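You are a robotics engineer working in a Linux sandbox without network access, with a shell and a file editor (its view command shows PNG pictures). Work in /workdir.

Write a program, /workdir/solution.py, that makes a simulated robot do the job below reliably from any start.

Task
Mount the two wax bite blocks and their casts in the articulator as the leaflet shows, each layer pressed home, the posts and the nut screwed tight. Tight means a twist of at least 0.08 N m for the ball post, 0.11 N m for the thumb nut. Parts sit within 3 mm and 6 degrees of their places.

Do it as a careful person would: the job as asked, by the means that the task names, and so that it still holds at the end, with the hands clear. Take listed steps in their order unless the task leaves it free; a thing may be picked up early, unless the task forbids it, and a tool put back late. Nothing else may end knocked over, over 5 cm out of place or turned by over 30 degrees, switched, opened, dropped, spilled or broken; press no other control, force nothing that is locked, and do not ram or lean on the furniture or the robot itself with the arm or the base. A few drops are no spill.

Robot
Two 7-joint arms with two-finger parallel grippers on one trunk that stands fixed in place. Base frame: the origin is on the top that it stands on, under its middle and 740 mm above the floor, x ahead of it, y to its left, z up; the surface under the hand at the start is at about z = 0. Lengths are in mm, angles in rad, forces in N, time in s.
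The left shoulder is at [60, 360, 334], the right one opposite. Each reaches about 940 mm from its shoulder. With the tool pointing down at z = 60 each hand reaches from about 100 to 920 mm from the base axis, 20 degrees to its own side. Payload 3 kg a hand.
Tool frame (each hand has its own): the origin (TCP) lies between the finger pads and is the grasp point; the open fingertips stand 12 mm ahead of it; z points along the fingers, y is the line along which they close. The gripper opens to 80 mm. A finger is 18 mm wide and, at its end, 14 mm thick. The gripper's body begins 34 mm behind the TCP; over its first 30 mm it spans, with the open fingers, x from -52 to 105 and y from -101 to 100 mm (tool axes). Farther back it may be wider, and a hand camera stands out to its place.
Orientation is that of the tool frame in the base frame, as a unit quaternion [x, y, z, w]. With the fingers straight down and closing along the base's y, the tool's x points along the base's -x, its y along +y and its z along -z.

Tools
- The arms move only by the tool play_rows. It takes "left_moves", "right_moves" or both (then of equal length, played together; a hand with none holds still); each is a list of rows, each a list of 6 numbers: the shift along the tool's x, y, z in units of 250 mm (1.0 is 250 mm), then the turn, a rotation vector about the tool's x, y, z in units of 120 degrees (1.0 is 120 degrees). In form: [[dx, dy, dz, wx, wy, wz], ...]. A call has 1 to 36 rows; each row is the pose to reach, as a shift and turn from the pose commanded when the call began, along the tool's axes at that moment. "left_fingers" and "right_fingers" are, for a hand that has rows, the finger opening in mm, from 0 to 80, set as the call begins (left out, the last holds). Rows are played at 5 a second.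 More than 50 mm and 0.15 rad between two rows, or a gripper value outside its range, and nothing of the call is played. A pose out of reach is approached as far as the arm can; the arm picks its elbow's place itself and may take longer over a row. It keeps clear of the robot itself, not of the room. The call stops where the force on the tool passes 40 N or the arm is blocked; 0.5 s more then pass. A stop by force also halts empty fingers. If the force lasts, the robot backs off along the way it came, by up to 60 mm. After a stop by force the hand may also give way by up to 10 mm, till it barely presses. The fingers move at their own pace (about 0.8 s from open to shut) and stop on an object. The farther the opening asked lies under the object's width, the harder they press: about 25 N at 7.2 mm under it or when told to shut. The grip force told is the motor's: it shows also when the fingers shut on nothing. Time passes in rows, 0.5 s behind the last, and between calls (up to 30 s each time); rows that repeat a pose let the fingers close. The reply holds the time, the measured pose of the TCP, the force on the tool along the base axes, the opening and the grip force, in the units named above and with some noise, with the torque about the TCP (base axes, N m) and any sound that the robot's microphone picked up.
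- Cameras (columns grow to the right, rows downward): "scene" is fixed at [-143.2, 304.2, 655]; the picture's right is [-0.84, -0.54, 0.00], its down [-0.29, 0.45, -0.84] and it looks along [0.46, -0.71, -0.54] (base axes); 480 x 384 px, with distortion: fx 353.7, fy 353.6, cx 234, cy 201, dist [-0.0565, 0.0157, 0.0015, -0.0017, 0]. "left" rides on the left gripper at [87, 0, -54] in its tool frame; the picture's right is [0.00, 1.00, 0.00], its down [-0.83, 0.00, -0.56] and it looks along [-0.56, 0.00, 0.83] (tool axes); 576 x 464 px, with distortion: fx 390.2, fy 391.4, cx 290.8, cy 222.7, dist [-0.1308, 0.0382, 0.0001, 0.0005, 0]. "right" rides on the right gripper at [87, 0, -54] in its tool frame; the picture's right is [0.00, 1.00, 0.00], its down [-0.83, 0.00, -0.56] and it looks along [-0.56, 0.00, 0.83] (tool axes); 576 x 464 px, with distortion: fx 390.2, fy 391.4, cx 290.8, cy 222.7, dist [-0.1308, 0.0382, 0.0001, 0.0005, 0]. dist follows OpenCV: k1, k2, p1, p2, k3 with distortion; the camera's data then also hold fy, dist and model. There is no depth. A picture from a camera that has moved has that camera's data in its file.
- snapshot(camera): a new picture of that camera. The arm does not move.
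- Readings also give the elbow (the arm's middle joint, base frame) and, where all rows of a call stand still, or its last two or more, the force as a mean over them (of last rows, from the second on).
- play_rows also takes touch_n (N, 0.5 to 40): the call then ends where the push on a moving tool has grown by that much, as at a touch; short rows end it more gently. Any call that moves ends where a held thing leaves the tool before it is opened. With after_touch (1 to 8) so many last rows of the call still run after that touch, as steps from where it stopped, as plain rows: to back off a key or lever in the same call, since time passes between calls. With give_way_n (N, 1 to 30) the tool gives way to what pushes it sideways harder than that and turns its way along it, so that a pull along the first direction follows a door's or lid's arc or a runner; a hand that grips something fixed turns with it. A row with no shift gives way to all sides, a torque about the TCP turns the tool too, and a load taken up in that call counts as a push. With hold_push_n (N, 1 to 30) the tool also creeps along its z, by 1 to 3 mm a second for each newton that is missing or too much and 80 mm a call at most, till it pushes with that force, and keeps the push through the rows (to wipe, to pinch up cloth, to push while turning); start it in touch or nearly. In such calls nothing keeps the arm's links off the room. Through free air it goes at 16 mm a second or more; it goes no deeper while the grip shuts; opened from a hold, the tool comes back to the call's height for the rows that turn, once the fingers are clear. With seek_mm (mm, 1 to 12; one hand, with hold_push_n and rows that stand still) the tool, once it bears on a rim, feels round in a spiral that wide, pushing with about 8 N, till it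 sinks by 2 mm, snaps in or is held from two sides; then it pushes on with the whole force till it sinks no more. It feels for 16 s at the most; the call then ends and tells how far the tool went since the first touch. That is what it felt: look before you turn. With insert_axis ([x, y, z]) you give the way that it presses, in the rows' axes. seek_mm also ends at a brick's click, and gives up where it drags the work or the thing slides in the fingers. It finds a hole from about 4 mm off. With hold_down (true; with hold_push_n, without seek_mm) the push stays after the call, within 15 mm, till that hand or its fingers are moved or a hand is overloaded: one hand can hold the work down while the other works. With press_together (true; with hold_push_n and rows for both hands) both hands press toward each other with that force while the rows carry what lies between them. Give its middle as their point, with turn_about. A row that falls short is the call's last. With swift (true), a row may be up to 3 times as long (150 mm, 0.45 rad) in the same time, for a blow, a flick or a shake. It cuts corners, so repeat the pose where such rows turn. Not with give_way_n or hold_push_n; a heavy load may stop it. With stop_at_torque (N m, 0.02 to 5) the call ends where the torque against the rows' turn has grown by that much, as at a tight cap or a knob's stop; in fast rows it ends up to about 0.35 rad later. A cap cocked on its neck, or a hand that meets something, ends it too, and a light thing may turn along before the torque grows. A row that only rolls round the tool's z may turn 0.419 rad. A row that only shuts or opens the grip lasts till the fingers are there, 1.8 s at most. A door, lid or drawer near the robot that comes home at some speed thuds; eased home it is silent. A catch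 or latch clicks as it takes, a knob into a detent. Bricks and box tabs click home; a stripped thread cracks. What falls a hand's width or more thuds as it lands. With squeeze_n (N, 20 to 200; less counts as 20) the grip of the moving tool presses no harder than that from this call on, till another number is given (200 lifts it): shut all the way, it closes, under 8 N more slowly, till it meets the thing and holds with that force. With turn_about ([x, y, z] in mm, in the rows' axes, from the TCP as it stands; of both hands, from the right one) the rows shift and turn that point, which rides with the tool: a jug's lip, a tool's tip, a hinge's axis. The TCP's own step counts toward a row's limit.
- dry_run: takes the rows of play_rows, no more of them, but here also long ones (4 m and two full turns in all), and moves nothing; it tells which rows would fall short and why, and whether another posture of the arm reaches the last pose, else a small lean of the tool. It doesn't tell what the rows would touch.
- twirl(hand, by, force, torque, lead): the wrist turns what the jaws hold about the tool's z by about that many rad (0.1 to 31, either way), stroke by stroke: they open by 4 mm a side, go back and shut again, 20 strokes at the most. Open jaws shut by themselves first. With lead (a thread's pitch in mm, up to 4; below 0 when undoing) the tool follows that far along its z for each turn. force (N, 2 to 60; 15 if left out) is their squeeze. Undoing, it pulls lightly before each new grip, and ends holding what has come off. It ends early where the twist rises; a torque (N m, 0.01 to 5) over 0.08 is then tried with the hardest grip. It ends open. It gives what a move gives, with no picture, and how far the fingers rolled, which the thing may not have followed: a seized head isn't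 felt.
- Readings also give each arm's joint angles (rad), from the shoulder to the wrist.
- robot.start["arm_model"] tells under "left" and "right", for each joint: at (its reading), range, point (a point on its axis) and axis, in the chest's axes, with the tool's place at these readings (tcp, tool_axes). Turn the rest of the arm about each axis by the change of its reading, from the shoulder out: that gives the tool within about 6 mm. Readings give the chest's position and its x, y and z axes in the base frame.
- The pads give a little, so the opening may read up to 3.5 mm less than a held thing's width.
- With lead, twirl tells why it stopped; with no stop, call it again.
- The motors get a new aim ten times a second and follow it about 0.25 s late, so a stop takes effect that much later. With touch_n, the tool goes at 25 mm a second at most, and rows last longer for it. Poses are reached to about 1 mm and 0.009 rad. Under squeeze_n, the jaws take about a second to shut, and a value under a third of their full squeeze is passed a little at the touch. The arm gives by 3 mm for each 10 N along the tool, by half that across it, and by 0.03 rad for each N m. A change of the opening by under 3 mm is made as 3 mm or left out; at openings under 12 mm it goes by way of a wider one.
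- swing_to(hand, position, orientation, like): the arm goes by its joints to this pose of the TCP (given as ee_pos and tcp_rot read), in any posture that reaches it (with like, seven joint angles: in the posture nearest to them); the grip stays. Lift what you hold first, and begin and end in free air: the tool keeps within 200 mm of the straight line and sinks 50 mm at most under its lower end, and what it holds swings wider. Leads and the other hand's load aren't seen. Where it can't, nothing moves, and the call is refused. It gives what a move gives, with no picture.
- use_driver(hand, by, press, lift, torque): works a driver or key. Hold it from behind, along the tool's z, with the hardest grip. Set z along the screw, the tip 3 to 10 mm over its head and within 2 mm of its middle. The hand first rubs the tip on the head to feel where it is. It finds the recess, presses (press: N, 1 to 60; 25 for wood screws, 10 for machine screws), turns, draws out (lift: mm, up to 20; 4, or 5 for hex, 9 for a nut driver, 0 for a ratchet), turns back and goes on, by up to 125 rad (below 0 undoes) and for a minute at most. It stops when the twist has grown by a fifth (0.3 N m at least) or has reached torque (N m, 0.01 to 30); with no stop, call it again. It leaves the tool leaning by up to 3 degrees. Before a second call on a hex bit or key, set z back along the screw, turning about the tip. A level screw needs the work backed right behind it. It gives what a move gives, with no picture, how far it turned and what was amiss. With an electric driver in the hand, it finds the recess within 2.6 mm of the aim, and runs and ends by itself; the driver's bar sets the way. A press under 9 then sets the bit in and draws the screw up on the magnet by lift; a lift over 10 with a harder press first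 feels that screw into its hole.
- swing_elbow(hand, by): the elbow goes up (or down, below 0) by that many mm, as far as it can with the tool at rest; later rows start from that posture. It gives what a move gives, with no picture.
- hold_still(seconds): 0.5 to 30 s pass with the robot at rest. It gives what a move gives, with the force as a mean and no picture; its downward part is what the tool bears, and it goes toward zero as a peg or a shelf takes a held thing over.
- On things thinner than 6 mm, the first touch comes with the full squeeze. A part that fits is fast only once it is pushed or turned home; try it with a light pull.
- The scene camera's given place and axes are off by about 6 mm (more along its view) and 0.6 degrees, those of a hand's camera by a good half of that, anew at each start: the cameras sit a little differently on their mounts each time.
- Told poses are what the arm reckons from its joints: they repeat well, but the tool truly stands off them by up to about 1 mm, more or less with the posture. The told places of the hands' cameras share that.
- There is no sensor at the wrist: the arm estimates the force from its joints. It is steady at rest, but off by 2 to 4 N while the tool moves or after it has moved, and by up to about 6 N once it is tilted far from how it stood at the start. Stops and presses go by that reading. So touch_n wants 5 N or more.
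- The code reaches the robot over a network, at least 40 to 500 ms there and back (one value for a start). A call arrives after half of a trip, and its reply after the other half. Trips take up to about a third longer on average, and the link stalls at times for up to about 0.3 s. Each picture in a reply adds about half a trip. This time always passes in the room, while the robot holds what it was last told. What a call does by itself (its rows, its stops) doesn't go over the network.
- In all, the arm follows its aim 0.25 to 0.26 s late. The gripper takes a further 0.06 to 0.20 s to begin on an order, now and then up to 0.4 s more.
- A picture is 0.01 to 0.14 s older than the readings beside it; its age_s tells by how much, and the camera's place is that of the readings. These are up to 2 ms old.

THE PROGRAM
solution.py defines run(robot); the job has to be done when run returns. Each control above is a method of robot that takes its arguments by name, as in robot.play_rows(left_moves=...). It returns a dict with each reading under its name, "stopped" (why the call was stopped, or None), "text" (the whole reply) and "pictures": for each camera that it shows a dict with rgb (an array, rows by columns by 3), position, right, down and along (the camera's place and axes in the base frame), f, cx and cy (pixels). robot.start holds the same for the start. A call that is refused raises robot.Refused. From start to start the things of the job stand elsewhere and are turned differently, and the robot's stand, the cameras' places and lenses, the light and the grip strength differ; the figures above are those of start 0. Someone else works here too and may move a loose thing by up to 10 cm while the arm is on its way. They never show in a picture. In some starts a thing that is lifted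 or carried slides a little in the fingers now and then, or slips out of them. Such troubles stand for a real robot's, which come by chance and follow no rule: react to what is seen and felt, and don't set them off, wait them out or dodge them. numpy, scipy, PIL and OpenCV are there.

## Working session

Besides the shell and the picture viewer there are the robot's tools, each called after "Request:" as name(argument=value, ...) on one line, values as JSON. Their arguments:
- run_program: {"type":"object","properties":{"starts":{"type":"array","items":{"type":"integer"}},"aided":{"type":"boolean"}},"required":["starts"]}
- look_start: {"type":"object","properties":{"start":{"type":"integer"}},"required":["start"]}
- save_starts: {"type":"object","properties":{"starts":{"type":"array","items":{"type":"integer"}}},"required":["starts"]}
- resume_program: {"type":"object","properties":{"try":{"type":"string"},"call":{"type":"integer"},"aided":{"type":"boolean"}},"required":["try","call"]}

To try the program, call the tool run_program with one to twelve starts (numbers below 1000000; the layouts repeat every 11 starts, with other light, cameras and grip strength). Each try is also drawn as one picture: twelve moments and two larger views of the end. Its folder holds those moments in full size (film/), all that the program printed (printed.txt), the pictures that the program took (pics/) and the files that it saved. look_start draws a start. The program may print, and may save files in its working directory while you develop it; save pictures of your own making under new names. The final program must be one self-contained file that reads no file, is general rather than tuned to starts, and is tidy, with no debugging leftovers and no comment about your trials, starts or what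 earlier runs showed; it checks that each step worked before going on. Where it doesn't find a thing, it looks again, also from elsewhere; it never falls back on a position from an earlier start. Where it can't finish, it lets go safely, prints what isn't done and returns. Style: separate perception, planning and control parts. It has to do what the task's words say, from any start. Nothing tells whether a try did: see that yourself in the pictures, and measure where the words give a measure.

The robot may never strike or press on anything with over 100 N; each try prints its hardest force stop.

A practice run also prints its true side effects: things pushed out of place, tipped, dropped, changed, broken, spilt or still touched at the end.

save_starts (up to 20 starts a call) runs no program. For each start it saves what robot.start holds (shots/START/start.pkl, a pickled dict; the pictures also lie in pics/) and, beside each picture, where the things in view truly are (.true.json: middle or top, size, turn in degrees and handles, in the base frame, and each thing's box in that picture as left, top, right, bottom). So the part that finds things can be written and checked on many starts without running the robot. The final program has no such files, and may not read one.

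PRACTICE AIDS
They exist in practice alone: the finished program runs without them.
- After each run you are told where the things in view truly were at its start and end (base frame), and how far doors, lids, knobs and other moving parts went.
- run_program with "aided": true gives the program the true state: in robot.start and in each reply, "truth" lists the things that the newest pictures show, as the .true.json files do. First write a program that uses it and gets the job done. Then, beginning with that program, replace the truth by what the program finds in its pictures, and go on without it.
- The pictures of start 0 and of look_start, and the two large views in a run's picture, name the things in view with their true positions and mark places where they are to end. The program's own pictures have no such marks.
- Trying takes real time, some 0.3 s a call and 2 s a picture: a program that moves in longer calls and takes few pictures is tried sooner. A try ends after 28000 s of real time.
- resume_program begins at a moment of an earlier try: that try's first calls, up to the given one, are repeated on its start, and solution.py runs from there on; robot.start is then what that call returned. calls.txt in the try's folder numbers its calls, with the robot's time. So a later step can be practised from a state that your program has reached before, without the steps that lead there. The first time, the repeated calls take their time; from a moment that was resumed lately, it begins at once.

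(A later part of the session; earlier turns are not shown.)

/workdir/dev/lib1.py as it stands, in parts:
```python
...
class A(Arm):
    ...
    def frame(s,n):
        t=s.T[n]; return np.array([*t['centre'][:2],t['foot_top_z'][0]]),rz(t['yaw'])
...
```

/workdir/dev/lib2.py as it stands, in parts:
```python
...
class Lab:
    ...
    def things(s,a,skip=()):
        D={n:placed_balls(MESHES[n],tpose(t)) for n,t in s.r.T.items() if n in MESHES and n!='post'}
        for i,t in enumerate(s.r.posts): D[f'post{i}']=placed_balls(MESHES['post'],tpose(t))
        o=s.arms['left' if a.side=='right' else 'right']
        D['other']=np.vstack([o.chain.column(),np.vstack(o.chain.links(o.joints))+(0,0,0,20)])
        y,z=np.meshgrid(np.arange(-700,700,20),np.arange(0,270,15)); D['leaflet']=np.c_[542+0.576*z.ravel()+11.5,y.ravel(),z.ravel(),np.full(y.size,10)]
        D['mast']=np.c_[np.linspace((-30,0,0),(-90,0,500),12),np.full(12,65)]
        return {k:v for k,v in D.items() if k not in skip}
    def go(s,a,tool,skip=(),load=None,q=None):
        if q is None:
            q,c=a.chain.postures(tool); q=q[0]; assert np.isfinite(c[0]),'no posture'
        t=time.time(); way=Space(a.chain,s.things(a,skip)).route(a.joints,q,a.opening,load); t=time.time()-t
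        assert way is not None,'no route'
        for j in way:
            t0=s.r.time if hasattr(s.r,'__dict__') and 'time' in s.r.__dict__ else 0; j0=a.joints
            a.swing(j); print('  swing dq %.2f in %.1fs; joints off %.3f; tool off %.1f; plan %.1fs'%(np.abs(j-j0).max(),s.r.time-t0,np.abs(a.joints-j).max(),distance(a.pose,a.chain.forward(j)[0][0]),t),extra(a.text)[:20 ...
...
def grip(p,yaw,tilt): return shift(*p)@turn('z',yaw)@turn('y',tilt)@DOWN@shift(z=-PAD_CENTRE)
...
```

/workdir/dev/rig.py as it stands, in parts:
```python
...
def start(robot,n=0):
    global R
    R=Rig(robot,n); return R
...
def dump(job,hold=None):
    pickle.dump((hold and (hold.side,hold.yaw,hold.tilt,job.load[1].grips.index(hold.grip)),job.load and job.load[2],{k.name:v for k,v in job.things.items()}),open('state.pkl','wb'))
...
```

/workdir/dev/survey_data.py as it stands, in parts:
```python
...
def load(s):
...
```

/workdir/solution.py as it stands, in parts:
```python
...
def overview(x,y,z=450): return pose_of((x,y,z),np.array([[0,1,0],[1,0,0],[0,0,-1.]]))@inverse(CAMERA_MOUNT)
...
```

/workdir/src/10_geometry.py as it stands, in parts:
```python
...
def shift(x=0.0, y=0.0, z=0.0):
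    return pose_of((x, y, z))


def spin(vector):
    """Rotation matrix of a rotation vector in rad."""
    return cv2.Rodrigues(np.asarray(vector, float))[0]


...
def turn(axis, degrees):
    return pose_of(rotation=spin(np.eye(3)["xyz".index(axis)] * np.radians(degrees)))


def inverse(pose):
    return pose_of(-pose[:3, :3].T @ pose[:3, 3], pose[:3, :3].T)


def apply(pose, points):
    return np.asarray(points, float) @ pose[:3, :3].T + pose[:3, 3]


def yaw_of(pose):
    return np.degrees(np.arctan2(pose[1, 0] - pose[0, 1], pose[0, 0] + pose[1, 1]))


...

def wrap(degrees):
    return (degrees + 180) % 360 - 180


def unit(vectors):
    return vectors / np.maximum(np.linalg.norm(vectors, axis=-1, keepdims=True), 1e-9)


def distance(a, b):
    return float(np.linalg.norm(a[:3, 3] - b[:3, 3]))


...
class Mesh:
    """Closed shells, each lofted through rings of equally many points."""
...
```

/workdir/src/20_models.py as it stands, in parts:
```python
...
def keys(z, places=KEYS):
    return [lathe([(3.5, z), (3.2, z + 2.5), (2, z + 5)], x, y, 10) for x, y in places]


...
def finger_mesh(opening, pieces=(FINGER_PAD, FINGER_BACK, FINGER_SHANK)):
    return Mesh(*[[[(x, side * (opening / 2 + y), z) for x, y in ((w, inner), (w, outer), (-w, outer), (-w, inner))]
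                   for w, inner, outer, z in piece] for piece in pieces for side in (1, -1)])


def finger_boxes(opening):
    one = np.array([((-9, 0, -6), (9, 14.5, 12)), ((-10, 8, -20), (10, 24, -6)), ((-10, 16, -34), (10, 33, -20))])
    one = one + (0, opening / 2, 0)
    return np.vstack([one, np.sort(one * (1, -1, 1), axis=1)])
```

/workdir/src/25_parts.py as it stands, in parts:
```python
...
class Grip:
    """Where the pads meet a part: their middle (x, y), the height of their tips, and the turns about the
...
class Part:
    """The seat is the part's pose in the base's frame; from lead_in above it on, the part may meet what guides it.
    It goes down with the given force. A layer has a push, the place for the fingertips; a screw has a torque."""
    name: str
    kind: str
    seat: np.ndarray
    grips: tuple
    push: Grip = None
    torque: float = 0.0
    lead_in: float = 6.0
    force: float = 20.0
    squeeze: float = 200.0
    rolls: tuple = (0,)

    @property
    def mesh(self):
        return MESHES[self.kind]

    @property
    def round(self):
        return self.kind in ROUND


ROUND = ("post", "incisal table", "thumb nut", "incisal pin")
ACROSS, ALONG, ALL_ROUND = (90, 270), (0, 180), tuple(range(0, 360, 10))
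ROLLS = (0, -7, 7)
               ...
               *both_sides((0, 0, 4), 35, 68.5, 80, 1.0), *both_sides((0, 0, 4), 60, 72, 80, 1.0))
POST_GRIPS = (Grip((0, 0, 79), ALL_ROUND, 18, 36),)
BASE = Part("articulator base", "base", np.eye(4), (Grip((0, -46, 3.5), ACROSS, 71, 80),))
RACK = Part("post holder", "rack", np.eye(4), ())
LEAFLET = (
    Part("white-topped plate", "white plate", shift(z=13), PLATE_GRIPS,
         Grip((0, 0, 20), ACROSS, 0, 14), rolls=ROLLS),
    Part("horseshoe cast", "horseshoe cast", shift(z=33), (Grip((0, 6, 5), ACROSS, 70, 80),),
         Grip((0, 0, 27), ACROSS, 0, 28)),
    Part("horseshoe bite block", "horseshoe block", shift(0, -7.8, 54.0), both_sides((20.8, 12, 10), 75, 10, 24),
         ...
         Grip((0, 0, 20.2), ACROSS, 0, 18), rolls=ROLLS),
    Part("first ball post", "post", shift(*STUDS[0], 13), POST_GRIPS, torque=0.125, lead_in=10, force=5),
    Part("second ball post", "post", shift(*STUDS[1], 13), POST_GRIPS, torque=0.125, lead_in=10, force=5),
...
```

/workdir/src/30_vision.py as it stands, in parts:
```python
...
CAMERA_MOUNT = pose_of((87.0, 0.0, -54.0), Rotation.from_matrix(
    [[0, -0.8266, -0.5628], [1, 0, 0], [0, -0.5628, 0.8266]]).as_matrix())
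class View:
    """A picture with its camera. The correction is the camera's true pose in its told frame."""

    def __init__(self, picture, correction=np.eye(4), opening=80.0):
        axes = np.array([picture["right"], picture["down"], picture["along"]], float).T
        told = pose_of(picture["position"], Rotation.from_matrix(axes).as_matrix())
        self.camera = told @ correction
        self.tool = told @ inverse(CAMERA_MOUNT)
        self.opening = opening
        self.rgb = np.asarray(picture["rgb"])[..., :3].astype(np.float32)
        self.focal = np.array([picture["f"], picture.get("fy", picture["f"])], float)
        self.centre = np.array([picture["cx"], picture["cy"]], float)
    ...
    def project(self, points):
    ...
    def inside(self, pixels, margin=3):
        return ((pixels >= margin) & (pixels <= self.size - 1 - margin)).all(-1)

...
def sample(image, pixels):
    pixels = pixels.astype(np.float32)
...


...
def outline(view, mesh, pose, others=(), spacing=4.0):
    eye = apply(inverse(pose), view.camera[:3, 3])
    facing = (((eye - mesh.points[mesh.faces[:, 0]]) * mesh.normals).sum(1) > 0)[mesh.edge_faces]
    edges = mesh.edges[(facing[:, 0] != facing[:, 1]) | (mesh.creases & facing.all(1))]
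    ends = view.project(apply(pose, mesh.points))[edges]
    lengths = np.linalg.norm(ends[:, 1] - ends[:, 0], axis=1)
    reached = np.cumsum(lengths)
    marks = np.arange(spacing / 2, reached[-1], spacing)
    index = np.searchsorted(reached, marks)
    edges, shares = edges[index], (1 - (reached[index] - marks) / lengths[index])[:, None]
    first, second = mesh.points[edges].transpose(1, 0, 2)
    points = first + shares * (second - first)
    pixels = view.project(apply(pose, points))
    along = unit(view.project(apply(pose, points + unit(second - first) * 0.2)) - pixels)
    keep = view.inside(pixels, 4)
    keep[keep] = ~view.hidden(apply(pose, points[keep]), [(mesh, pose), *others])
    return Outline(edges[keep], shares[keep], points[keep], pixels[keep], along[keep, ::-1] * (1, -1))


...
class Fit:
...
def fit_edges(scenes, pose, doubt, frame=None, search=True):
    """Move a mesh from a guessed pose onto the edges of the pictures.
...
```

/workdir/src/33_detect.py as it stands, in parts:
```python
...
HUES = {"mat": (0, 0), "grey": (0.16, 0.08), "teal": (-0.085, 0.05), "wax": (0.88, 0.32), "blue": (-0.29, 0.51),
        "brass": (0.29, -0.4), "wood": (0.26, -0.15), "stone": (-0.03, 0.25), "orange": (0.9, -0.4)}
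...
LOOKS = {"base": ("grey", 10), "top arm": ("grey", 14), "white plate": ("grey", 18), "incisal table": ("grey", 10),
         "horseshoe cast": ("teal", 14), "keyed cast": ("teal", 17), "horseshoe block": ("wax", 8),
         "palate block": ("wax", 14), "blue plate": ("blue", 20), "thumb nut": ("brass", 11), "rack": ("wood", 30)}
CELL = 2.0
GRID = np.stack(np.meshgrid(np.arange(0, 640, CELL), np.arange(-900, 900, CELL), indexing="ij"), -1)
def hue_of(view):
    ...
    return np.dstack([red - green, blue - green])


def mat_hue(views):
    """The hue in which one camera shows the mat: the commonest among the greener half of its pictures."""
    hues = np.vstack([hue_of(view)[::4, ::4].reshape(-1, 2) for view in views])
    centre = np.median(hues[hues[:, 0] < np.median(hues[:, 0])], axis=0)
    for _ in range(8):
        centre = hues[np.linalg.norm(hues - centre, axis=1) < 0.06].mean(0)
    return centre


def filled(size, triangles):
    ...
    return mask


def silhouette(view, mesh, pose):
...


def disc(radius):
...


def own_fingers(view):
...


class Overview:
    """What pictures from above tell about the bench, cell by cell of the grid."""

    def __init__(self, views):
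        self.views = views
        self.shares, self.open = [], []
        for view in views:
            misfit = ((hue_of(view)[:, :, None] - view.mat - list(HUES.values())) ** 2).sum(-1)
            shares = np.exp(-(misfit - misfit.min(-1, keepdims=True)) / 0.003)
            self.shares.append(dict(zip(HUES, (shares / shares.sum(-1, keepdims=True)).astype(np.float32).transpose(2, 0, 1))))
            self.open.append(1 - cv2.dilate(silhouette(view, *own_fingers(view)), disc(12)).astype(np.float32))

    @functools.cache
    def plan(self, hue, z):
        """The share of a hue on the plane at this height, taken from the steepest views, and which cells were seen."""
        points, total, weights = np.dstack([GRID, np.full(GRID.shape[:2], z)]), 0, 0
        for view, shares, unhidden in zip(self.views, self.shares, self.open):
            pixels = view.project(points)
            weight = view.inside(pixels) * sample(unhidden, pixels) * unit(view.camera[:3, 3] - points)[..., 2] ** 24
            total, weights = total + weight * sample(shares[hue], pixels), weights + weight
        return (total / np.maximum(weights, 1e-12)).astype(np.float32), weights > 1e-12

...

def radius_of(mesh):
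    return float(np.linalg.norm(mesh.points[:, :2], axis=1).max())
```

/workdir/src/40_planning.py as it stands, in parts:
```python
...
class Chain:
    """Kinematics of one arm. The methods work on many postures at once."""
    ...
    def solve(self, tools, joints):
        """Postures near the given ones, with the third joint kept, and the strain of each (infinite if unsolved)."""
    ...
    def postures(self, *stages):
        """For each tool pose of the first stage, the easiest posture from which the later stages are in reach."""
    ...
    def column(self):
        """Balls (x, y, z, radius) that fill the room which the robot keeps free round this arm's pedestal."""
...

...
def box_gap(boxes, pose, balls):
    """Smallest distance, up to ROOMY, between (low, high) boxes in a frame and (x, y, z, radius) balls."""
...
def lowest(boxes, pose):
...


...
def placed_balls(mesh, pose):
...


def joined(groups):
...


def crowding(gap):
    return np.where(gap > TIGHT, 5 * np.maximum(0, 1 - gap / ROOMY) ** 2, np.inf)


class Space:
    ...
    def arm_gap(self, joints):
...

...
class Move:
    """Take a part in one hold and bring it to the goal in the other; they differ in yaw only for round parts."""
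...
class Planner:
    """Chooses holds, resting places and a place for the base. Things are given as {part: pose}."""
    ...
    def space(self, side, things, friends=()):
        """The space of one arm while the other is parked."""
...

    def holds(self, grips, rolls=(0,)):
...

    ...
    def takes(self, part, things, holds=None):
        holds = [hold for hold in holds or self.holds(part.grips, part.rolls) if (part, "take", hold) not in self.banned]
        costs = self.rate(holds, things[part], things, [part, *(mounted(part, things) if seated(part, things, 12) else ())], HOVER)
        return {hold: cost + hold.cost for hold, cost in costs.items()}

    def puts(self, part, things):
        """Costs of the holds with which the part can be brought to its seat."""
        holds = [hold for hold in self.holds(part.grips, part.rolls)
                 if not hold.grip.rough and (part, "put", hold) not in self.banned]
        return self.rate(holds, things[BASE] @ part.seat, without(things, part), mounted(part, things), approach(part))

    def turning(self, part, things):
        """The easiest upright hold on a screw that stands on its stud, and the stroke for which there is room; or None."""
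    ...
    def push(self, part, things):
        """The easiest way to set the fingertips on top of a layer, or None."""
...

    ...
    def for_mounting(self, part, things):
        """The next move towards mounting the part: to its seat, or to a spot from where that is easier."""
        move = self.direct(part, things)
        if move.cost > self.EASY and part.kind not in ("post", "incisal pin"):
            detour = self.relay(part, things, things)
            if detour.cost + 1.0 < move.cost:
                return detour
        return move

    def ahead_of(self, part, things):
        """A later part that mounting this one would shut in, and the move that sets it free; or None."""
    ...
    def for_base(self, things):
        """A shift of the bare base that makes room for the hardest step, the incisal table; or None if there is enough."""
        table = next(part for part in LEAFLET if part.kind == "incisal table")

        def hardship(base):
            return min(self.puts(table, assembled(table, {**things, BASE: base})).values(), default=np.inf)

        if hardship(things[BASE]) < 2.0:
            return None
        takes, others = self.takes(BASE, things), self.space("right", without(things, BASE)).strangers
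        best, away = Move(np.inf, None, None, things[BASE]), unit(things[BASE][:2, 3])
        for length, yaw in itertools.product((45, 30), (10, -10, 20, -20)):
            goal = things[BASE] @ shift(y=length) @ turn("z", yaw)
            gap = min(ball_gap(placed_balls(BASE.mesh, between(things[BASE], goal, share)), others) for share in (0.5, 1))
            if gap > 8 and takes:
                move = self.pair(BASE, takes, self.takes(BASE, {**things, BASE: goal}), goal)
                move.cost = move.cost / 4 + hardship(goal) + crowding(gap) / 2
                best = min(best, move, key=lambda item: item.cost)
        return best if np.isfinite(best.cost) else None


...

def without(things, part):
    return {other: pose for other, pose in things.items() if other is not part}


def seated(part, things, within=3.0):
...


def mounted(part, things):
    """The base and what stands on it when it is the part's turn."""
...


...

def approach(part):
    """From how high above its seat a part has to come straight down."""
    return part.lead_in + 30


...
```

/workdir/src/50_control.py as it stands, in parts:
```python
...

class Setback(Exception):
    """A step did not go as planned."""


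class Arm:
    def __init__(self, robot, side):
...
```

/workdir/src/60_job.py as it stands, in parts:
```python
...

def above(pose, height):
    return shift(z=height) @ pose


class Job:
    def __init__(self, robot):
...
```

View /tmp/a.png

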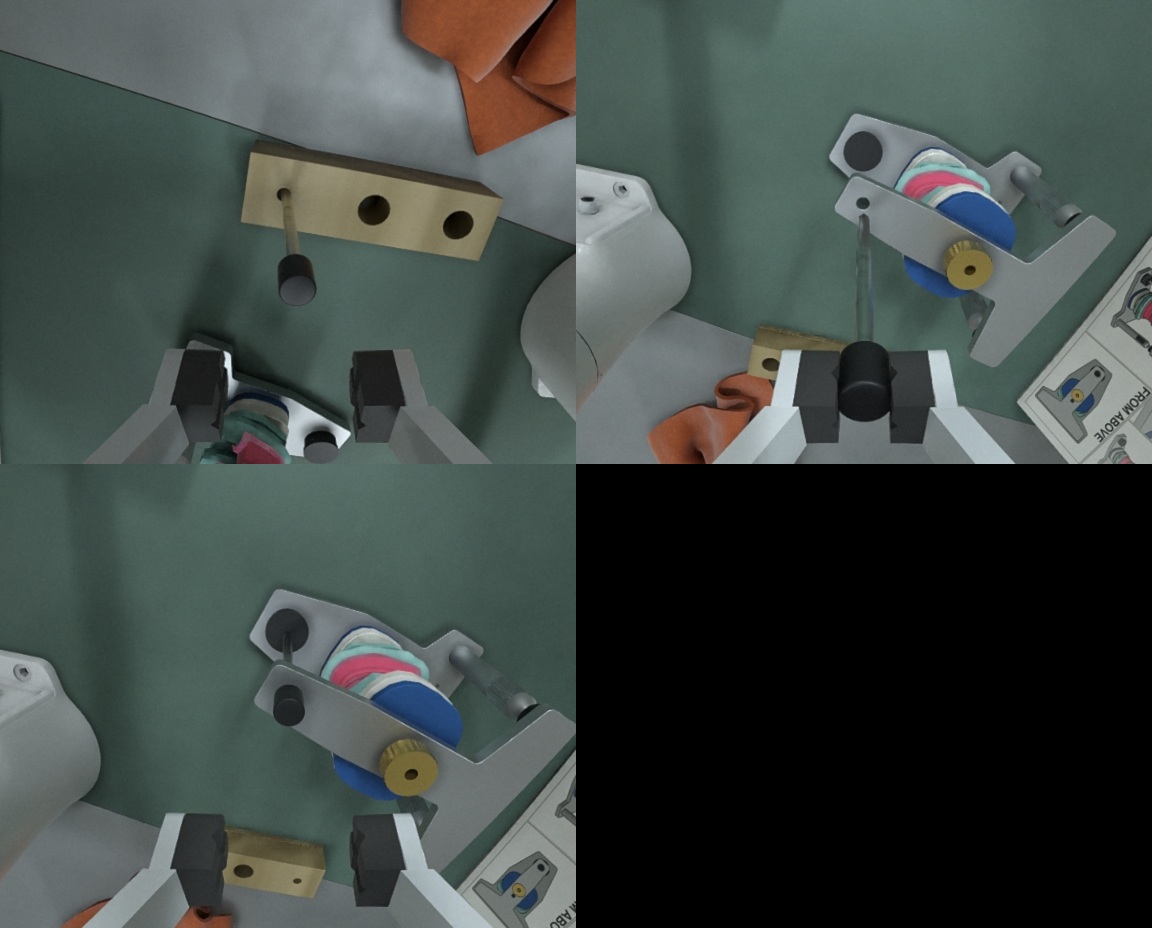

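```bash
cd /workdir; python - <<'E'
def sub(p,a,b,n=1):
    s=open(p).read(); assert s.count(a)>=1,(p,a); open(p,'w').write(s.replace(a,b))
p='src/30_vision.py'
sub(p,'''    """A picture with its camera. The correction is the camera's true pose in its told frame."""

    def __init__(self, picture, correction=np.eye(4), opening=80.0):''','''    """A picture with its camera. The correction is the camera's true pose in its told frame; the opening is that
    of the fingers which show in it."""

    def __init__(self, picture, correction, opening):''')
sub(p,'''    marks = np.arange(spacing / 2, reached[-1], spacing)
''','''    spacing = min(spacing, reached[-1] / 24)
    marks = np.arange(spacing / 2, reached[-1], spacing)
''')
p='src/33_detect.py'
s=open(p).read()
i=s.index('class Overview')
s=s[:i]+'''def radius_of(mesh):
    return float(np.linalg.norm(mesh.points[:, :2], axis=1).max())


class Overview:
    """Pictures from above, as (view, hue of the mat in it), and what they tell about each cell of the grid."""

    def __init__(self, shots):
        self.views, self.shares, self.unhidden, self.plans = [view for view, _ in shots], [], [], {}
        for view, mat in shots:
            misfit = ((hue_of(view)[:, :, None] - mat - list(HUES.values())) ** 2).sum(-1)
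            shares = np.exp(-(misfit - misfit.min(-1, keepdims=True)) / 0.003)
            shares = (shares / shares.sum(-1, keepdims=True)).astype(np.float32)
            self.shares.append(dict(zip(HUES, shares.transpose(2, 0, 1))))
            self.unhidden.append(1 - cv2.dilate(silhouette(view, *own_fingers(view)), disc(12)).astype(np.float32))

    def plan(self, images, z):
        """One image for each view, laid onto the plane at this height with the steepest view on top; NaN where unseen."""
        points, total, weights = np.dstack([GRID, np.full(GRID.shape[:2], z)]), 0, 0
        for view, image, unhidden in zip(self.views, images, self.unhidden):
            pixels = view.project(points)
            weight = view.inside(pixels) * sample(unhidden, pixels) * unit(view.camera[:3, 3] - points)[..., 2] ** 24
            total, weights = total + weight * sample(image, pixels), weights + weight
        return (total / np.where(weights > 1e-12, weights, np.nan)).astype(np.float32)

    def guesses(self, kind, count=3):
        """The (match, pose) pairs where a patch of the part's hue and outline lies on the mat."""
        (hue, z), mesh = LOOKS[kind], MESHES[kind]
        own, mat = (self.plan([shares[name] for shares in self.shares], z) for name in (hue, "mat"))
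        inner, outer = np.nan_to_num(own, nan=0.4), np.nan_to_num((1 - own + mat) / 2, nan=0.4)
        middle = int(radius_of(mesh) / CELL) + 6
        yaws, matches = range(0, 1 if kind in ROUND else 360, 10), []
        for yaw in yaws:
            corners = apply(turn("z", yaw), mesh.points)[:, 1::-1] / CELL + middle
            shape = filled((2 * middle + 1,) * 2, corners[mesh.faces])
            core, rim = cv2.erode(shape, disc(1)), cv2.dilate(shape, disc(4)) - cv2.dilate(shape, disc(1))
            matches.append(cv2.filter2D(inner, -1, core / core.sum()) * cv2.filter2D(outer, -1, rim / rim.sum()))
        best, index, found = np.max(matches, 0), np.argmax(matches, 0), []
        while len(found) < count and best.max() > 0.35:
            cell = np.unravel_index(best.argmax(), best.shape)
            found.append((float(best[cell]), shift(*GRID[cell]) @ turn("z", yaws[index[cell]])))
            best[np.linalg.norm(GRID - GRID[cell], axis=-1) < 40] = 0
        return found

    def fit(self, mesh, guess, doubt, hiders=(), count=2):
        """Fit a mesh in the views that look down on it most steeply."""
        views = [view for view in self.views if view.inside(view.project(guess[:3, 3]), 10)]
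        views.sort(key=lambda view: unit(guess[:3, 3] - view.camera[:3, 3])[2])
        return fit_edges([(view, mesh, [own_fingers(view), *hiders]) for view in views[:count]], guess, doubt)

    def mat(self, bodies):
        """The share of bare mat in each cell, if these (mesh, pose) bodies were taken away."""
        covers = [cv2.dilate(sum(silhouette(view, *body) for body in bodies), disc(6)) > 0 for view in self.views]
        return self.plan([np.maximum(shares["mat"], cover) for shares, cover in zip(self.shares, covers)], 0)
'''
s=s.replace("self.views, self.shares, self.unhidden, self.plans = [view for view, _ in shots], [], [], {}","self.views, self.shares, self.unhidden = [view for view, _ in shots], [], []")
s=s.replace('''the commonest among the greener half of its pictures''','''the commonest among the greenest third of its pictures''').replace("np.median(hues[:, 0])]","np.quantile(hues[:, 0], 0.33)]")
open(p,'w').write(s)

p='src/25_parts.py'
sub(p,'''    """The seat is the part's pose in the base's frame; from lead_in above it on, the part may meet what guides it.
    It goes down with the given force. A layer has a push, the place for the fingertips; a screw has a torque."""''',
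'''    """The seat is the part's pose in the base's frame; from lead_in above it on, the part may meet what guides it,
    and it goes down with the given force. The push is where the fingertips can press on it. A part either snaps
    home, or is screwed down its thread's length up to a torque, or just rests."""''')
sub(p,'''    torque: float = 0.0
''','''    snaps: bool = True
    thread: float = 0.0
    torque: float = 0.0
''')
s=open(p).read()
i=s.index('    Part("first ball post"')
s=s[:i]+'''    *(Part(f"{name} ball post", "post", shift(*stud, 13), (Grip((0, 0, 79), ALL_ROUND, 18, 36),),
           snaps=False, thread=3, torque=0.125, lead_in=10, force=5) for name, stud in zip(("first", "second"), STUDS)),
    Part("incisal table", "incisal table", shift(*PEG, 13),
         (Grip((0, 0, 3), ALL_ROUND, 31.5, 44), Grip((0, 0, 3), ALL_ROUND, 31.5, 44, 0.3, aside=4)),
         Grip((0, 0, 13), ALL_ROUND, 0, 0), force=28),
    Part("top arm", "top arm", shift(z=119.5), (Grip((0, 24, 9.5), ACROSS, 32, 48),),
         Grip((0, 0, 17), ALONG, 0, 14), snaps=False, lead_in=17.5, force=7, rolls=ROLLS),
    Part("thumb nut", "thumb nut", shift(z=136.5), (Grip((0, 0, 4), ALL_ROUND, 26, 40),),
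         Grip((0, 0, 14.8), ALL_ROUND, 0, 0), snaps=False, thread=5.5, torque=0.165, lead_in=10, force=5),
    Part("incisal pin", "incisal pin", shift(*PEG, 26), (Grip((0, 0, 114), ALL_ROUND, 14, 34),),
         snaps=False, lead_in=111, force=4),
)
TABLE, TOP_ARM, NUT, PIN = LEAFLET[-4:]
RACK_HOLES = {"post": (-55, 0, 55), "incisal pin": (-55, 55)}
KEY_MARKS = {"white plate": Mesh(*keys(20)), "blue plate": Mesh(*keys(20.2, [(0, 18)]))}


def without(things, part):
    return {other: pose for other, pose in things.items() if other is not part}


def seat_of(part, things):
    return things[BASE] @ part.seat


def on_articulator(part, things):
    return distance(things[part], seat_of(part, things)) < 14


def before(part):
    """The base and what stands on it when it is the part's turn."""
    return [BASE, *LEAFLET[:LEAFLET.index(part)]] if part in LEAFLET else [BASE]


def assembled(part, things):
    """The things as they will stand when it is the part's turn."""
    return {**things, **{other: seat_of(other, things) for other in before(part)}}


class Setback(Exception):
    """A step did not go as planned."""
'''
s=s.replace('POST_GRIPS = (Grip((0, 0, 79), ALL_ROUND, 18, 36),)\n','')
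open(p,'w').write(s)

p='src/40_planning.py'
s=open(p).read()
i=s.index('def without(things'); j=s.index('def approach(part)')
s=s[:i]+s[j:]
s=s.replace('mounted(part, things) if seated(part, things, 12) else ()','before(part) if on_articulator(part, things) else ()').replace('mounted(part, things)','before(part)').replace('things[BASE] @ part.seat','seat_of(part, things)')
s=s.replace('''        table = next(part for part in LEAFLET if part.kind == "incisal table")

''','').replace('self.puts(table, assembled(table,','self.puts(TABLE, assembled(TABLE,').replace('''        best, away = Move(np.inf, None, None, things[BASE]), unit(things[BASE][:2, 3])''','''        best = Move(np.inf, None, None, things[BASE])''').replace('part.kind not in ("post", "incisal pin")','part.kind not in RACK_HOLES')
i=s.index('@functools.cache\ndef surface_balls'); j=s.index('def crowding')
balls=s[i:j]; s=s[:i]+s[j:]
open(p,'w').write(s)
open('src/10_geometry.py','a').write('\n\n'+balls.rstrip('\n')+'\n')
sub('src/50_control.py','''class Setback(Exception):
    """A step did not go as planned."""


''','')
E
cat > src/35_survey.py <<'E'


# ----------------------------------------------------------------------------------------------
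# Perception, part 3: what stands where
# ----------------------------------------------------------------------------------------------

TRUNK = np.c_[np.linspace((-30, 0, 0), (-90, 0, 500), 12), np.full(12, 65)]
LEAFLET_LEAN, LEAFLET_HEIGHT = 30.0, 270.0


def best_fit(fits):
    return max(fits, key=lambda fit: fit.support)


def camera_correction(views):
    """How a hand camera truly sits on its mount, told from where the finger pads show in pictures from one pose."""
    tool, camera = views[0].tool, views[0].camera
    scenes = [(view, finger_mesh(view.opening, (FINGER_PAD,)), []) for view in views]
    offsets = itertools.product((-5, 0, 5), (-9, -3, 3, 9), (-10, 0, 10))
    guesses = [camera @ shift(*offset) @ inverse(camera) @ tool for offset in offsets]
    fit = best_fit(fit_edges(scenes, guess, (2, 2, 4, 0.05, 0.05, 0.05), frame=camera) for guess in guesses)
    fit = fit_edges(scenes, fit.pose, (3, 3, 5, 0.25, 0.25, 0.3), frame=camera, search=False)
    return replace(fit, pose=inverse(CAMERA_MOUNT) @ inverse(fit.pose) @ camera)


def fit_widening(scenes, guess, doubt, frame=None):
    """Fit near the guess, and farther from it if that finds clearly more edges."""
    near, far = (fit_edges(scenes, guess, np.multiply(doubt, scale), frame) for scale in (1, 3))
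    if far.support > near.support + 0.05:
        return best_fit([near, fit_edges(scenes, far.pose, doubt, frame)])
    return near


def measure_held(view, part, in_hand):
    """The pose of a held part in the tool frame."""
    fit = fit_widening([(view, part.mesh, [own_fingers(view)])], view.tool @ in_hand, (2, 1, 1, 2.5, 2, 2), view.tool)
    if fit.support < 0.33:
        raise Setback(f"the {part.name} does not sit in the fingers as it was taken")
    return inverse(view.tool) @ fit.pose


def standing_doubt(part, reach):
    """How far a part that stands on the bench or in the rack may be off a guess."""
    lean = {"post": 0.5, "incisal pin": 2.5}.get(part.kind, 0.1)
    return reach, reach, 0.5, lean, lean, 0 if part.round else 1.5 * reach


def union_mesh(parts):
    return Mesh(*[apply(part.seat, loft) for part in parts for loft in part.mesh.lofts])


class Bench:
    """The poses of the parts, balls (x, y, z, radius) that fill everything else, and the cells of bare mat."""

    def __init__(self, pedestals):
        self.pedestals = pedestals
        self.things, self.fixtures, self.bare = {}, TRUNK, np.zeros(GRID.shape[:2], bool)

    # From above

    def survey(self, overview, mounted):
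        """Find the articulator with its mounted parts, the loose parts, and what else is in the way."""
        built, loose = [BASE, *mounted], [part for part in LEAFLET if part not in mounted]
        base = self.find_stand(overview, BASE, union_mesh(built))
        found = {part: base @ part.seat for part in built}
        if any(part.kind in RACK_HOLES for part in loose):
            found[RACK] = self.find_stand(overview, RACK, RACK.mesh)
        hiders = [(part.mesh, pose) for part, pose in found.items()]
        finds = [(match + overview_fit.support, part, overview_fit.pose) for part in loose
                 for match, guess in self.guesses(overview, part, found)
                 for overview_fit in [overview.fit(part.mesh, guess, standing_doubt(part, 3), hiders)]]
        for merit, part, pose in sorted(finds, key=lambda find: -find[0]):
            if merit > 1.22 and part not in found and all(distance(pose, found.get(other, NOWHERE)) > 15 for other in loose):
                found[part] = self.by_keys(overview, part, pose)
        missing = [part.name for part in loose if part not in found]
        if missing:
            raise Setback(f"not found: the {' and the '.join(missing)}")
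        self.things.update(found)
        self.map_room(overview.mat([(part.mesh, pose) for part, pose in self.things.items()]))

    def find_stand(self, overview, part, mesh):
        guesses = [pose for _, pose in overview.guesses(part.kind)] + ([self.things[part]] if part in self.things else [])
        fit = best_fit([Fit(NOWHERE), *(overview.fit(mesh, guess, standing_doubt(part, 3)) for guess in guesses)])
        if fit.support < 0.5:
            raise Setback(f"not found: the {part.name}")
        return fit.pose

    def guesses(self, overview, part, found):
        """The (match, pose) pairs that are worth a fit: by hue and shape or in the rack, and where it was left."""
        if part.kind in RACK_HOLES:
            guesses = [(0.65, found[RACK] @ shift(0, y, 6)) for y in RACK_HOLES[part.kind]]
        else:
            guesses = overview.guesses(part.kind)
        if part in self.things and on_articulator(part, self.things):
            guesses.append((0.75, found[BASE] @ inverse(self.things[BASE]) @ self.things[part]))
        return guesses

    @staticmethod
    def by_keys(overview, part, pose):
        """A plate looks the same when turned half round, but for its keys."""
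        if part.kind not in KEY_MARKS:
            return pose
        return max((pose, pose @ turn("z", 180)),
                   key=lambda way: overview.fit(KEY_MARKS[part.kind], way, (0.7, 0.7, 0.3, 0.1, 0.1, 2)).support)

    def map_room(self, mat):
        """The leaflet leans back from the far end of the mat. Other things are taken to be low near the articulator
        and tall away from it."""
        base, (x, y) = self.things[BASE][:2, 3], GRID.transpose(2, 0, 1)
        self.bare = mat > 0.5
        foot = np.median((x * self.bare).max(0)[np.abs(y[0] - base[1]) < 180])
        along, z = (side.ravel() for side in np.meshgrid(np.arange(-700, 700, 15), np.arange(0, LEAFLET_HEIGHT, 12)))
        leaflet = np.c_[foot + 11 + z * np.tan(np.radians(LEAFLET_LEAN)), along, z, np.full(len(z), 10)]
        taken = cv2.morphologyEx((mat < 0.5).astype(np.uint8), cv2.MORPH_OPEN, disc(2))
        cells = GRID[::6, ::6][taken[::6, ::6] > 0]
        cells = cells[(cells[:, 0] < foot - 10) & (cdist(cells, self.pedestals[:, :2]).min(1) > 100)]
        heights = np.clip(1.5 * (np.linalg.norm(cells - base, axis=1) - 350), 30, 240)
        tops = np.c_[cells, heights - 9, np.full(len(cells), 9)]
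        self.fixtures = joined([TRUNK, leaflet, tops, tops[heights > 100] * (1, 1, 0.55, 1)])

    def free_spots(self, part, *layouts):
        """A few places on the mat where the part has most room in all of these layouts."""
        spots, room = GRID[::5, ::5], cv2.distanceTransform(self.bare.astype(np.uint8), cv2.DIST_L2, 5)[::5, ::5] * CELL
        near = (room > 15) & (np.linalg.norm(spots - self.things[BASE][:2, 3], axis=-1) < 400)
        balls = joined([self.pedestals, self.fixtures, *(placed_balls(other.mesh, pose) for things in layouts
                                                         for other, pose in without(things, part).items())])
        spots, balls = spots[near], balls[balls[:, 2] < 200]
        gaps = cdist(spots, balls[:, :2]) - balls[:, 3]
        room = np.minimum(room[near], gaps.min(1)) - radius_of(part.mesh)
        to_tall = gaps[:, balls[:, 2] + balls[:, 3] > 55].min(1)
        merit, best = np.where(room > 6, np.minimum(room, 30) + np.minimum(to_tall, 125) / 2, 0), []
        while len(best) < 6 and merit.max(initial=0) > 0:
            best.append(spots[merit.argmax()])
            merit[np.linalg.norm(spots - best[-1], axis=1) < 45] = 0
        return best

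    # From close by

    def hiders(self, view, part):
        return [own_fingers(view), *((other.mesh, pose) for other, pose in without(self.things, part).items()
                                     if distance(pose, self.things[part]) < 200)]

    def locate(self, view, part, doubt=None):
        fit = fit_widening([(view, part.mesh, self.hiders(view, part))], self.things[part], doubt or standing_doubt(part, 2.5))
        if fit.support < 0.4:
            raise Setback(f"the {part.name} is not where it was")
        self.things[part] = fit.pose
        return fit.pose

    def locate_articulator(self, view, part):
        """Measure the base together with what has been mounted on it before this part."""
        scene = (view, union_mesh(before(part)), [own_fingers(view), (part.mesh, self.things[part])])
        fit = fit_edges([scene], self.things[BASE], (2, 2, 0.7, 0.1, 0.1, 1))
        if fit.support < 0.36:
            raise Setback("the articulator is not where it was")
        self.things.update({other: fit.pose @ other.seat for other in before(part)})

    def off_seat(self, view, part):
        """The pose of a part that has been put on the articulator, in the frame of its seat."""
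        self.locate_articulator(view, part)
        seen = self.locate(view, part, (1, 1, 2, 1, 1, 0 if part.round else 2))
        return inverse(seat_of(part, self.things)) @ seen
E
python - <<'E'
p='/workdir/src/10_geometry.py'; s=open(p).read()
s=s.replace('''def spin(vector):''','''NOWHERE = shift(1e4)


def spin(vector):''').replace('''def wrap(degrees)''','''def above(pose, height):
    return shift(z=height) @ pose


def wrap(degrees)''')
open(p,'w').write(s)
E
cat > dev/feas.py <<'E'
import sys,time; sys.path.insert(0,'/workdir/dev')
from survey_data import *
def setup(s,quiet=True):
    st=pickle.load(open(f'/workdir/shots/{s%11}/start.pkl','rb')); C={k:Chain(st,k) for k in('left','right')}
    b=Bench(joined(c.column() for c in C.values())); f=f'/tmp/bench{s}.pkl'
    if quiet and os.path.exists(f):
        th,b.fixtures,b.bare=pickle.load(open(f,'rb')); b.things.update({p:th[p.name] for p in(BASE,RACK,*LEAFLET)}); return Planner(C,b),b.things
    V,T,c=load(s); t=time.time(); m=mat_hue(V[6:9]),mat_hue(V[9:12])
    b.survey(Overview([(v,m[0]) for v in V[6:9]]+[(v,m[1]) for v in V[9:11]]),[])
    pickle.dump(({p.name:q for p,q in b.things.items()},b.fixtures,b.bare),open(f,'wb'))
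    if not quiet:
        o=[]
        for p,q in b.things.items():
            tr=[dict(t,yaw=t.get('yaw',0)) for t in T if NAMES.get(t['name'])==p.kind]; g=min(map(tpose,tr),key=lambda g:distance(g,q))
            c=q@shift(z=63) if p is PIN else q
            o.append(f'{np.linalg.norm((c-g)[:2,3]):.1f}'+('' if p.round else f'/{wrap(yaw_of(q)-yaw_of(g)):.0f}'))
        print(s,*o,'foot',b.fixtures[12,0]-11,len(b.fixtures),f'{time.time()-t:.0f}s',flush=True)
    return Planner(C,b),b.things
def fmt(h): return f'{h.side[0]} w{h.grip.width:.0f}{"a" if h.grip.aside else ""} y{h.yaw:.0f} t{h.tilt} r{h.roll:.0f}' if h else '-'
def say(n,m,t): print(f'  {n:28s} {m.cost:4.1f} {fmt(m.take):22s} {fmt(m.put):22s} {m.goal[:2,3]} {yaw_of(m.goal):.0f}  {time.time()-t:.0f}s',flush=True)
def simulate(pl,W):
    t=time.time(); m=pl.for_base(W)
    if m: say('BASE',m,t); W[BASE]=m.goal
    for part in LEAFLET:
        for k in range(3):
            t=time.time(); a=pl.ahead_of(part,W)
            if not a: break
            say('  early '+a[0].name,a[1],t); W[a[0]]=a[1].goal
        for k in range(3):
            m=pl.for_mounting(part,W); W[part]=m.goal; on=on_articulator(part,W)
            if m.cost>2 or not on: say(part.name if on else '  relay '+part.name,m,t)
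            t=time.time()
            if on: break
        if part.torque:
            w=pl.turning(part,W)
            if not w or w[1]<90: print('     turning',part.name,w and (fmt(w[0]),w[1]))
        if part.push and not pl.push(part,W): print('     no push',part.name)
if __name__=='__main__':
    for s in map(int,sys.argv[2:]):
        if sys.argv[1]=='d': setup(s,False)
        else: print('== layout',s%11); simulate(*setup(s))
E
sed -i 's/for k,i in((.left.,0),(.right.,3))}/for k,i in(("left",0),("right",3))}/; s/camera_correction(\[View(l\[.pic.\],np.eye(4),l\[.w.\]) for l in L\[i:i+3\]\])/camera_correction([View(l["pic"],np.eye(4),l["w"]) for l in L[i:i+3]]).pose/' dev/survey_data.py
export OMP_NUM_THREADS=1; (python dev/feas.py d 11 12 13 14 15 > /tmp/o1 2>&1 &) ; python dev/feas.py d 16 17 18 19 20 21 > /tmp/o2 2>&1; cat /tmp/o1 /tmp/o2
```

```text
11 0.4/-0 0.5/-179 0.9 1.3 0.5/-0 0.4/-1 0.3/1 1.2/0 0.7/0 0.5 0.4/-1 0.9/-0 0.9 0.7 foot 546.0 5044 11s
12 2.5/-0 2.2/-180 2.1/-0 0.6 0.7 2.1/0 2.0/-0 2.0/0 0.2/-1 1.4 1.6/-1 1.9/0 2.2 2.8 foot 544.0 5803 11s
13 2.3/-0 1.3/-179 0.6 1.5/-0 0.3 2.0/-0 1.9/0 2.1 1.2/0 1.6/-1 0.7/1 0.8/3 1.9 1.3 foot 552.0 5934 10s
14 0.7/0 1.2/180 2.3 1.5 1.4/0 1.3/0 1.1/-0 1.9 1.0/-0 1.3/-1 2.6/1 1.8/0 0.9 1.2 foot 546.0 5939 10s
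15 0.5/-0 0.4/-180 0.9/0 1.1 0.3/-0 1.3 0.7/0 0.9/-1 0.6/-1 1.0 0.8/-0 0.9/0 0.8 0.5 foot 550.0 5026 10s
16 2.5/-0 2.0/179 2.2 2.6 2.2/-0 2.1/-0 2.2/-0 2.4 2.7/-1 2.7/-1 1.2/0 1.3/-0 2.6 1.4 foot 544.0 5856 11s
17 1.6/0 1.6/-180 1.4/0 2.5 0.7/1 1.1/0 1.8/0 3.8 2.3/1 2.1/2 1.6 1.5 2.5/-8 1.2 foot 546.0 5847 11s
18 1.5/-0 2.7/180 1.1 1.6 3.1/0 1.8/-0 3.1/-0 1.7/-1 3.6 1.4/-1 3.4/-1 1.1/-0 2.6 2.8 foot 550.0 5899 10s
19 1.8/0 2.5/180 1.1 1.9/-0 1.5 1.6/0 2.1/0 1.2/-0 2.4/-1 1.8/0 1.1 1.4/0 1.7 2.5 foot 548.0 5018 10s
20 1.2/-0 1.4/180 1.1/-0 1.4 0.1 1.5/0 0.6/-0 0.4/-1 1.3 1.1/-0 1.1/1 1.1/-1 1.6 1.4 foot 550.0 5846 10s
21 1.9/0 1.5/-180 2.9/-0 1.5/0 2.8/-1 3.0 1.7 1.8 1.8/0 1.5 2.4/0 1.5 2.3/0 2.1/-0 foot 554.0 5917 10s
```

```bash
cd /workdir; python - <<'E'
p='/workdir/src/35_survey.py'; s=open(p).read()
s=s.replace('''        return max((pose, pose @ turn("z", 180)),
                   key=lambda way: overview.fit(KEY_MARKS[part.kind], way, (0.7, 0.7, 0.3, 0.1, 0.1, 2)).support)
''','''        ways = [overview.fit(part.mesh, pose @ turn("z", yaw), standing_doubt(part, 3)).pose for yaw in (0, 180)]
        return max(ways, key=lambda way: overview.fit(KEY_MARKS[part.kind], way, (0.7, 0.7, 0.3, 0.1, 0.1, 2)).support)
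''')
open(p,'w').write(s)
E
export OMP_NUM_THREADS=1; (timeout 570 python dev/feas.py s 11 12 13 14 15 > /tmp/o1 2>&1 &) ; timeout 570 python dev/feas.py s 16 17 18 19 20 21 > /tmp/o2 2>&1; cat /tmp/o1 /tmp/o2
```

```text
== layout 0
  BASE                          2.4 r w71 y90 t33 r0       r w71 y90 t33 r0       [ 311.8 -449.2] -76  12s
  white-topped plate            7.3 r w70 y90 t47 r0       r w70 y90 t47 r0       [ 311.8 -449.2] -76  10s
    relay palate bite block     4.3 r w51 y180 t33 r0      r w51 y180 t33 r0      [ 370. -290.] 175  3s
     turning first ball post ('r w18 y250 t0 r0', 60)
     turning second ball post ('l w18 y350 t0 r0', 60)
  incisal table                 5.2 r w32 y70 t47 r0       r w32 y330 t47 r0      [ 245.8 -465.5] -76  7s
  top arm                       inf -                      -                      [ 311.8 -449.3] -76  1s
     turning thumb nut None
== layout 1
  palate bite block             2.9 l w62 y270 t-18 r0     l w62 y270 t-18 r0     [ 249.2 -171.2] -93  3s
     turning first ball post ('l w18 y270 t0 r0', 60)
     turning second ball post ('l w18 y350 t0 r0', 60)
  top arm                       2.6 l w32 y270 t0 r7       l w32 y270 t0 r7       [ 257.  -171.7] -93  1s
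== layout 2
  palate bite block             inf -                      -                      [ 254.3 -170.7] -89  2s
  keyed cast                    3.0 l w68 y305 t0 r0       l w68 y305 t0 r0       [ 262.1 -170.6] -89  2s
     turning first ball post ('l w18 y260 t0 r0', 60)
     turning second ball post ('l w18 y350 t0 r0', 60)
== layout 3
    relay palate bite block     4.6 l w51 y180 t40 r0      l w51 y180 t40 r0      [ 130. -150.] 170  3s
  keyed cast                    3.0 l w68 y305 t0 r0       l w68 y305 t0 r0       [ 307.1 -162.8] -96  3s
     turning first ball post ('l w18 y270 t0 r0', 60)
    early top arm               2.6 l w32 y270 t0 r7       l w32 y270 t0 r7       [300. -10.] 45  2s
     turning second ball post ('l w18 y350 t0 r0', 60)
  incisal table                 2.3 r w32a y90 t47 r0      r w32a y210 t47 r0     [ 239.5 -156. ] -96  6s
== layout 4
  white-topped plate            5.1 r w72 y120 t40 r0      r w72 y120 t40 r0      [ 282.2 -470.2] -87  9s
    relay palate bite block     3.8 r w65 y124 t33 r0      r w65 y124 t33 r0      [ 380. -310.] -81  3s
    relay keyed cast            1.3 r w58 y180 t0 r0       r w58 y180 t0 r0       [ 390. -280.] -125  6s
  blue-topped plate             3.7 r w68 y145 t47 r0      r w68 y145 t47 r0      [ 282.2 -470.2] -87  4s
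     turning first ball post ('r w18 y250 t0 r0', 60)
     turning second ball post None
  incisal table                 5.0 r w32 y310 t47 r0      r w32 y330 t47 r0      [ 214.3 -473.7] -87  8s
  top arm                       4.0 r w32 y90 t18 r7       r w32 y90 t18 r7       [ 282.2 -470.2] -87  1s
     turning thumb nut None
== layout 5
  keyed cast                    2.1 l w58 y0 t10 r0        l w58 y0 t10 r0        [ 305.9 -150.3] -89  3s
     turning first ball post ('l w18 y270 t0 r0', 60)
     turning second ball post ('l w18 y350 t0 r0', 60)
  incisal table                 2.8 l w32a y130 t-26 r0    l w32a y40 t-26 r0     [ 237.9 -151.5] -89  7s
  top arm                       4.1 l w32 y90 t-10 r-7     l w32 y90 t-10 r-7     [ 305.9 -150.2] -89  2s
== layout 6
  keyed cast                    3.9 l w68 y-125 t-18 r-7   l w68 y-125 t-18 r-7   [ 291.1 -166.4] -91  5s
     turning first ball post ('l w18 y270 t0 r0', 60)
    early top arm               2.4 l w32 y270 t0 r7       l w32 y270 t0 r7       [430.   0.] 135  2s
     turning second ball post ('l w18 y350 t0 r0', 60)
  incisal table                 2.6 l w32a y110 t-26 r0    l w32a y40 t-26 r0     [ 223.2 -165.4] -91  5s
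== layout 7
     turning first ball post ('l w18 y270 t0 r0', 60)
     turning second ball post ('l w18 y350 t0 r0', 60)
  top arm                       2.2 l w32 y270 t10 r7      l w32 y270 t10 r7      [ 275.9 -152. ] -88  1s
== layout 8
  BASE                          1.3 r w71 y90 t33 r0       r w71 y90 t33 r0       [ 311.1 -467.2] -76  12s
  white-topped plate            4.5 r w70 y90 t47 r0       r w70 y90 t47 r0       [ 311.1 -467.2] -76  11s
  horseshoe cast                inf -                      -                      [ 311.1 -467.2] -76  3s
  keyed cast                    4.2 r w58 y0 t18 r0        r w58 y0 t18 r0        [ 311.1 -467.2] -76  8s
  blue-topped plate             3.6 r w72 y120 t33 r0      r w72 y120 t33 r0      [ 311.1 -467.2] -76  4s
     turning first ball post ('r w18 y230 t0 r0', 60)
     turning second ball post ('r w18 y0 t0 r0', 60)
  incisal table                 8.4 r w32 y90 t40 r0       r w32 y330 t40 r0      [ 245.2 -483.9] -76  7s
    relay top arm               3.0 r w32 y90 t-10 r0      r w32 y90 t-10 r0      [ 440. -300.] -88  2s
     turning thumb nut None
== layout 9
     turning first ball post ('l w18 y270 t0 r0', 60)
    early top arm               0.2 r w32 y90 t0 r0        r w32 y90 t0 r0        [430.   0.] -91  2s
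     turning second ball post ('l w18 y350 t0 r0', 60)
== layout 10
    early keyed cast            3.6 l w58 y0 t10 r0        l w58 y0 t10 r0        [140.  90.] 138  5s
     turning first ball post ('l w18 y270 t0 r0', 60)
     turning second ball post ('l w18 y350 t0 r0', 60)
  top arm                       2.9 l w32 y270 t0 r0       l w32 y270 t0 r0       [ 291.2 -172. ] -95  1s
```

```bash
cd /workdir; cat > dev/why.py <<'E'
import sys; sys.path.insert(0,'/workdir/dev')
from feas import *
def why(pl,W,part,pose,rise,friends,holds=None,n=6):
    rows=[]
    for side in('left','right'):
        sp=pl.space(side,W,friends); named={p.name:placed_balls(p.mesh,q) for p,q in W.items()}
        F=pl.bench.fixtures; named.update(trunk=F[:12],leaflet=F[F[:,3]==10],clutter=F[F[:,3]==9],body=sp.body)
        H=[h for h in holds or pl.holds(part.grips,part.rolls) if h.side==side]
        if not H: continue
        T=np.array([pose@h.pose for h in H]); J,S=sp.chain.postures(*(shift(z=z)@T for z in(rise,rise/2,0)))
        for h,t,j,s in zip(H,T,J,S):
            if not np.isfinite(s): continue
            g={}
            for k,b in named.items():
                fr=any(k==p.name for p in friends) or k=='body'
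                x=min(box_gap(HAND_BOXES,shift(z=z)@t,b) for z in(0,rise/2,rise)); g['H '+k]=max(x,2*x-3) if fr else x
                if not fr: g['F '+k]=2*box_gap(finger_boxes(h.grip.opening),t,b)
            g['floor']=lowest(HAND_BOXES,t); g['arm']=min(sp.arm_gap(j),sp.arm_gap(sp.chain.solve(t,j)[0][0]))
            w=sorted(g,key=g.get)[:3]; rows.append((g[w[0]],f'   {fmt(h):22s} strain {s:.1f} '+', '.join(f'{k} {g[k]:.0f}' for k in w)))
    for r in sorted(rows,reverse=True)[:n]: print(r[1])
    if not rows: print('   no posture')
def draw(pl,W,out):
    im=np.full((640,1000,3),255,np.uint8); y0=W[BASE][1,3]
    P=lambda p:(int(p[1]-y0+450),int(p[0]))
    for b in np.vstack([pl.bench.fixtures,pl.bench.pedestals]): cv2.circle(im,P(b),int(b[3]),(200,int(max(0,200-b[2]/2)),int(max(0,200-b[2]))),1)
    for p,q in W.items():
        for t in apply(q,p.mesh.points)[p.mesh.faces]: cv2.fillConvexPoly(im,np.array([P(x) for x in t]),(60,60,60))
        cv2.putText(im,p.name[:12],P(q[:3,3]+(45,-40,0)),0,0.45,(0,0,255))
    return im
if __name__=='__main__':
    ims=[draw(*setup(s),'') for s in(11,13,15,19)]
    cv2.imwrite('/tmp/a.png',cv2.resize(np.vstack([np.hstack(ims[:2]),np.hstack(ims[2:])]),None,fx=.7,fy=.7,interpolation=cv2.INTER_AREA))
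    pl,W=setup(13); p=LEAFLET[3]; W=assembled(p,W); print('L2 palate take'); why(pl,W,p,W[p],50,[p]); print('put'); why(pl,without(W,p),p,seat_of(p,W),36,before(p))
    pl,W=setup(15); p=NUT; W=assembled(p,W); print('L4 nut turn'); why(pl,without(W,p),p,seat_of(p,W),50,before(p),[h for h in pl.holds(p.grips) if not h.tilt],12)
    p=LEAFLET[7]; W=assembled(p,setup(15)[1]); print('L4 post turn'); why(pl,without(W,p),p,seat_of(p,W),50,before(p),[h for h in pl.holds(p.grips) if not h.tilt],12)
E
python dev/why.py
```

```text
L2 palate take
   l w62 y270 t-18 r0     strain 0.1 arm -4, H body 5, H keyed cast 9
   l w62 y270 t-26 r0     strain 0.1 H keyed cast -5, H post holder 9, H first ball post 11
   l w51 y180 t47 r0      strain 1.5 arm -5, H body -0, H horseshoe bite block 0
   l w51 y180 t40 r0      strain 1.4 H body -7, arm 9, H keyed cast 12
   r w65 y124 t47 r0      strain 1.4 H first ball post -9, H post holder -3, H horseshoe bite block -1
   l w65 y124 t47 r0      strain 0.2 H first ball post -9, H post holder -3, H horseshoe bite block -1
put
   r w65 y56 t47 r0       strain 0.2 H post holder 24, H keyed cast 24, H blue-topped plate 24
   r w65 y56 t40 r0       strain 0.2 H post holder 24, H keyed cast 24, H blue-topped plate 24
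   r w65 y56 t33 r0       strain 0.5 H post holder 24, H keyed cast 24, H blue-topped plate 24
   r w65 y56 t26 r0       strain 1.1 H post holder 24, H keyed cast 24, H blue-topped plate 24
   r w65 y56 t18 r0       strain 2.2 H post holder 24, H keyed cast 24, H blue-topped plate 24
   r w65 y56 t10 r0       strain 3.0 H post holder 24, H keyed cast 24, H blue-topped plate 24
L4 nut turn
   no posture
L4 post turn
   no posture
```

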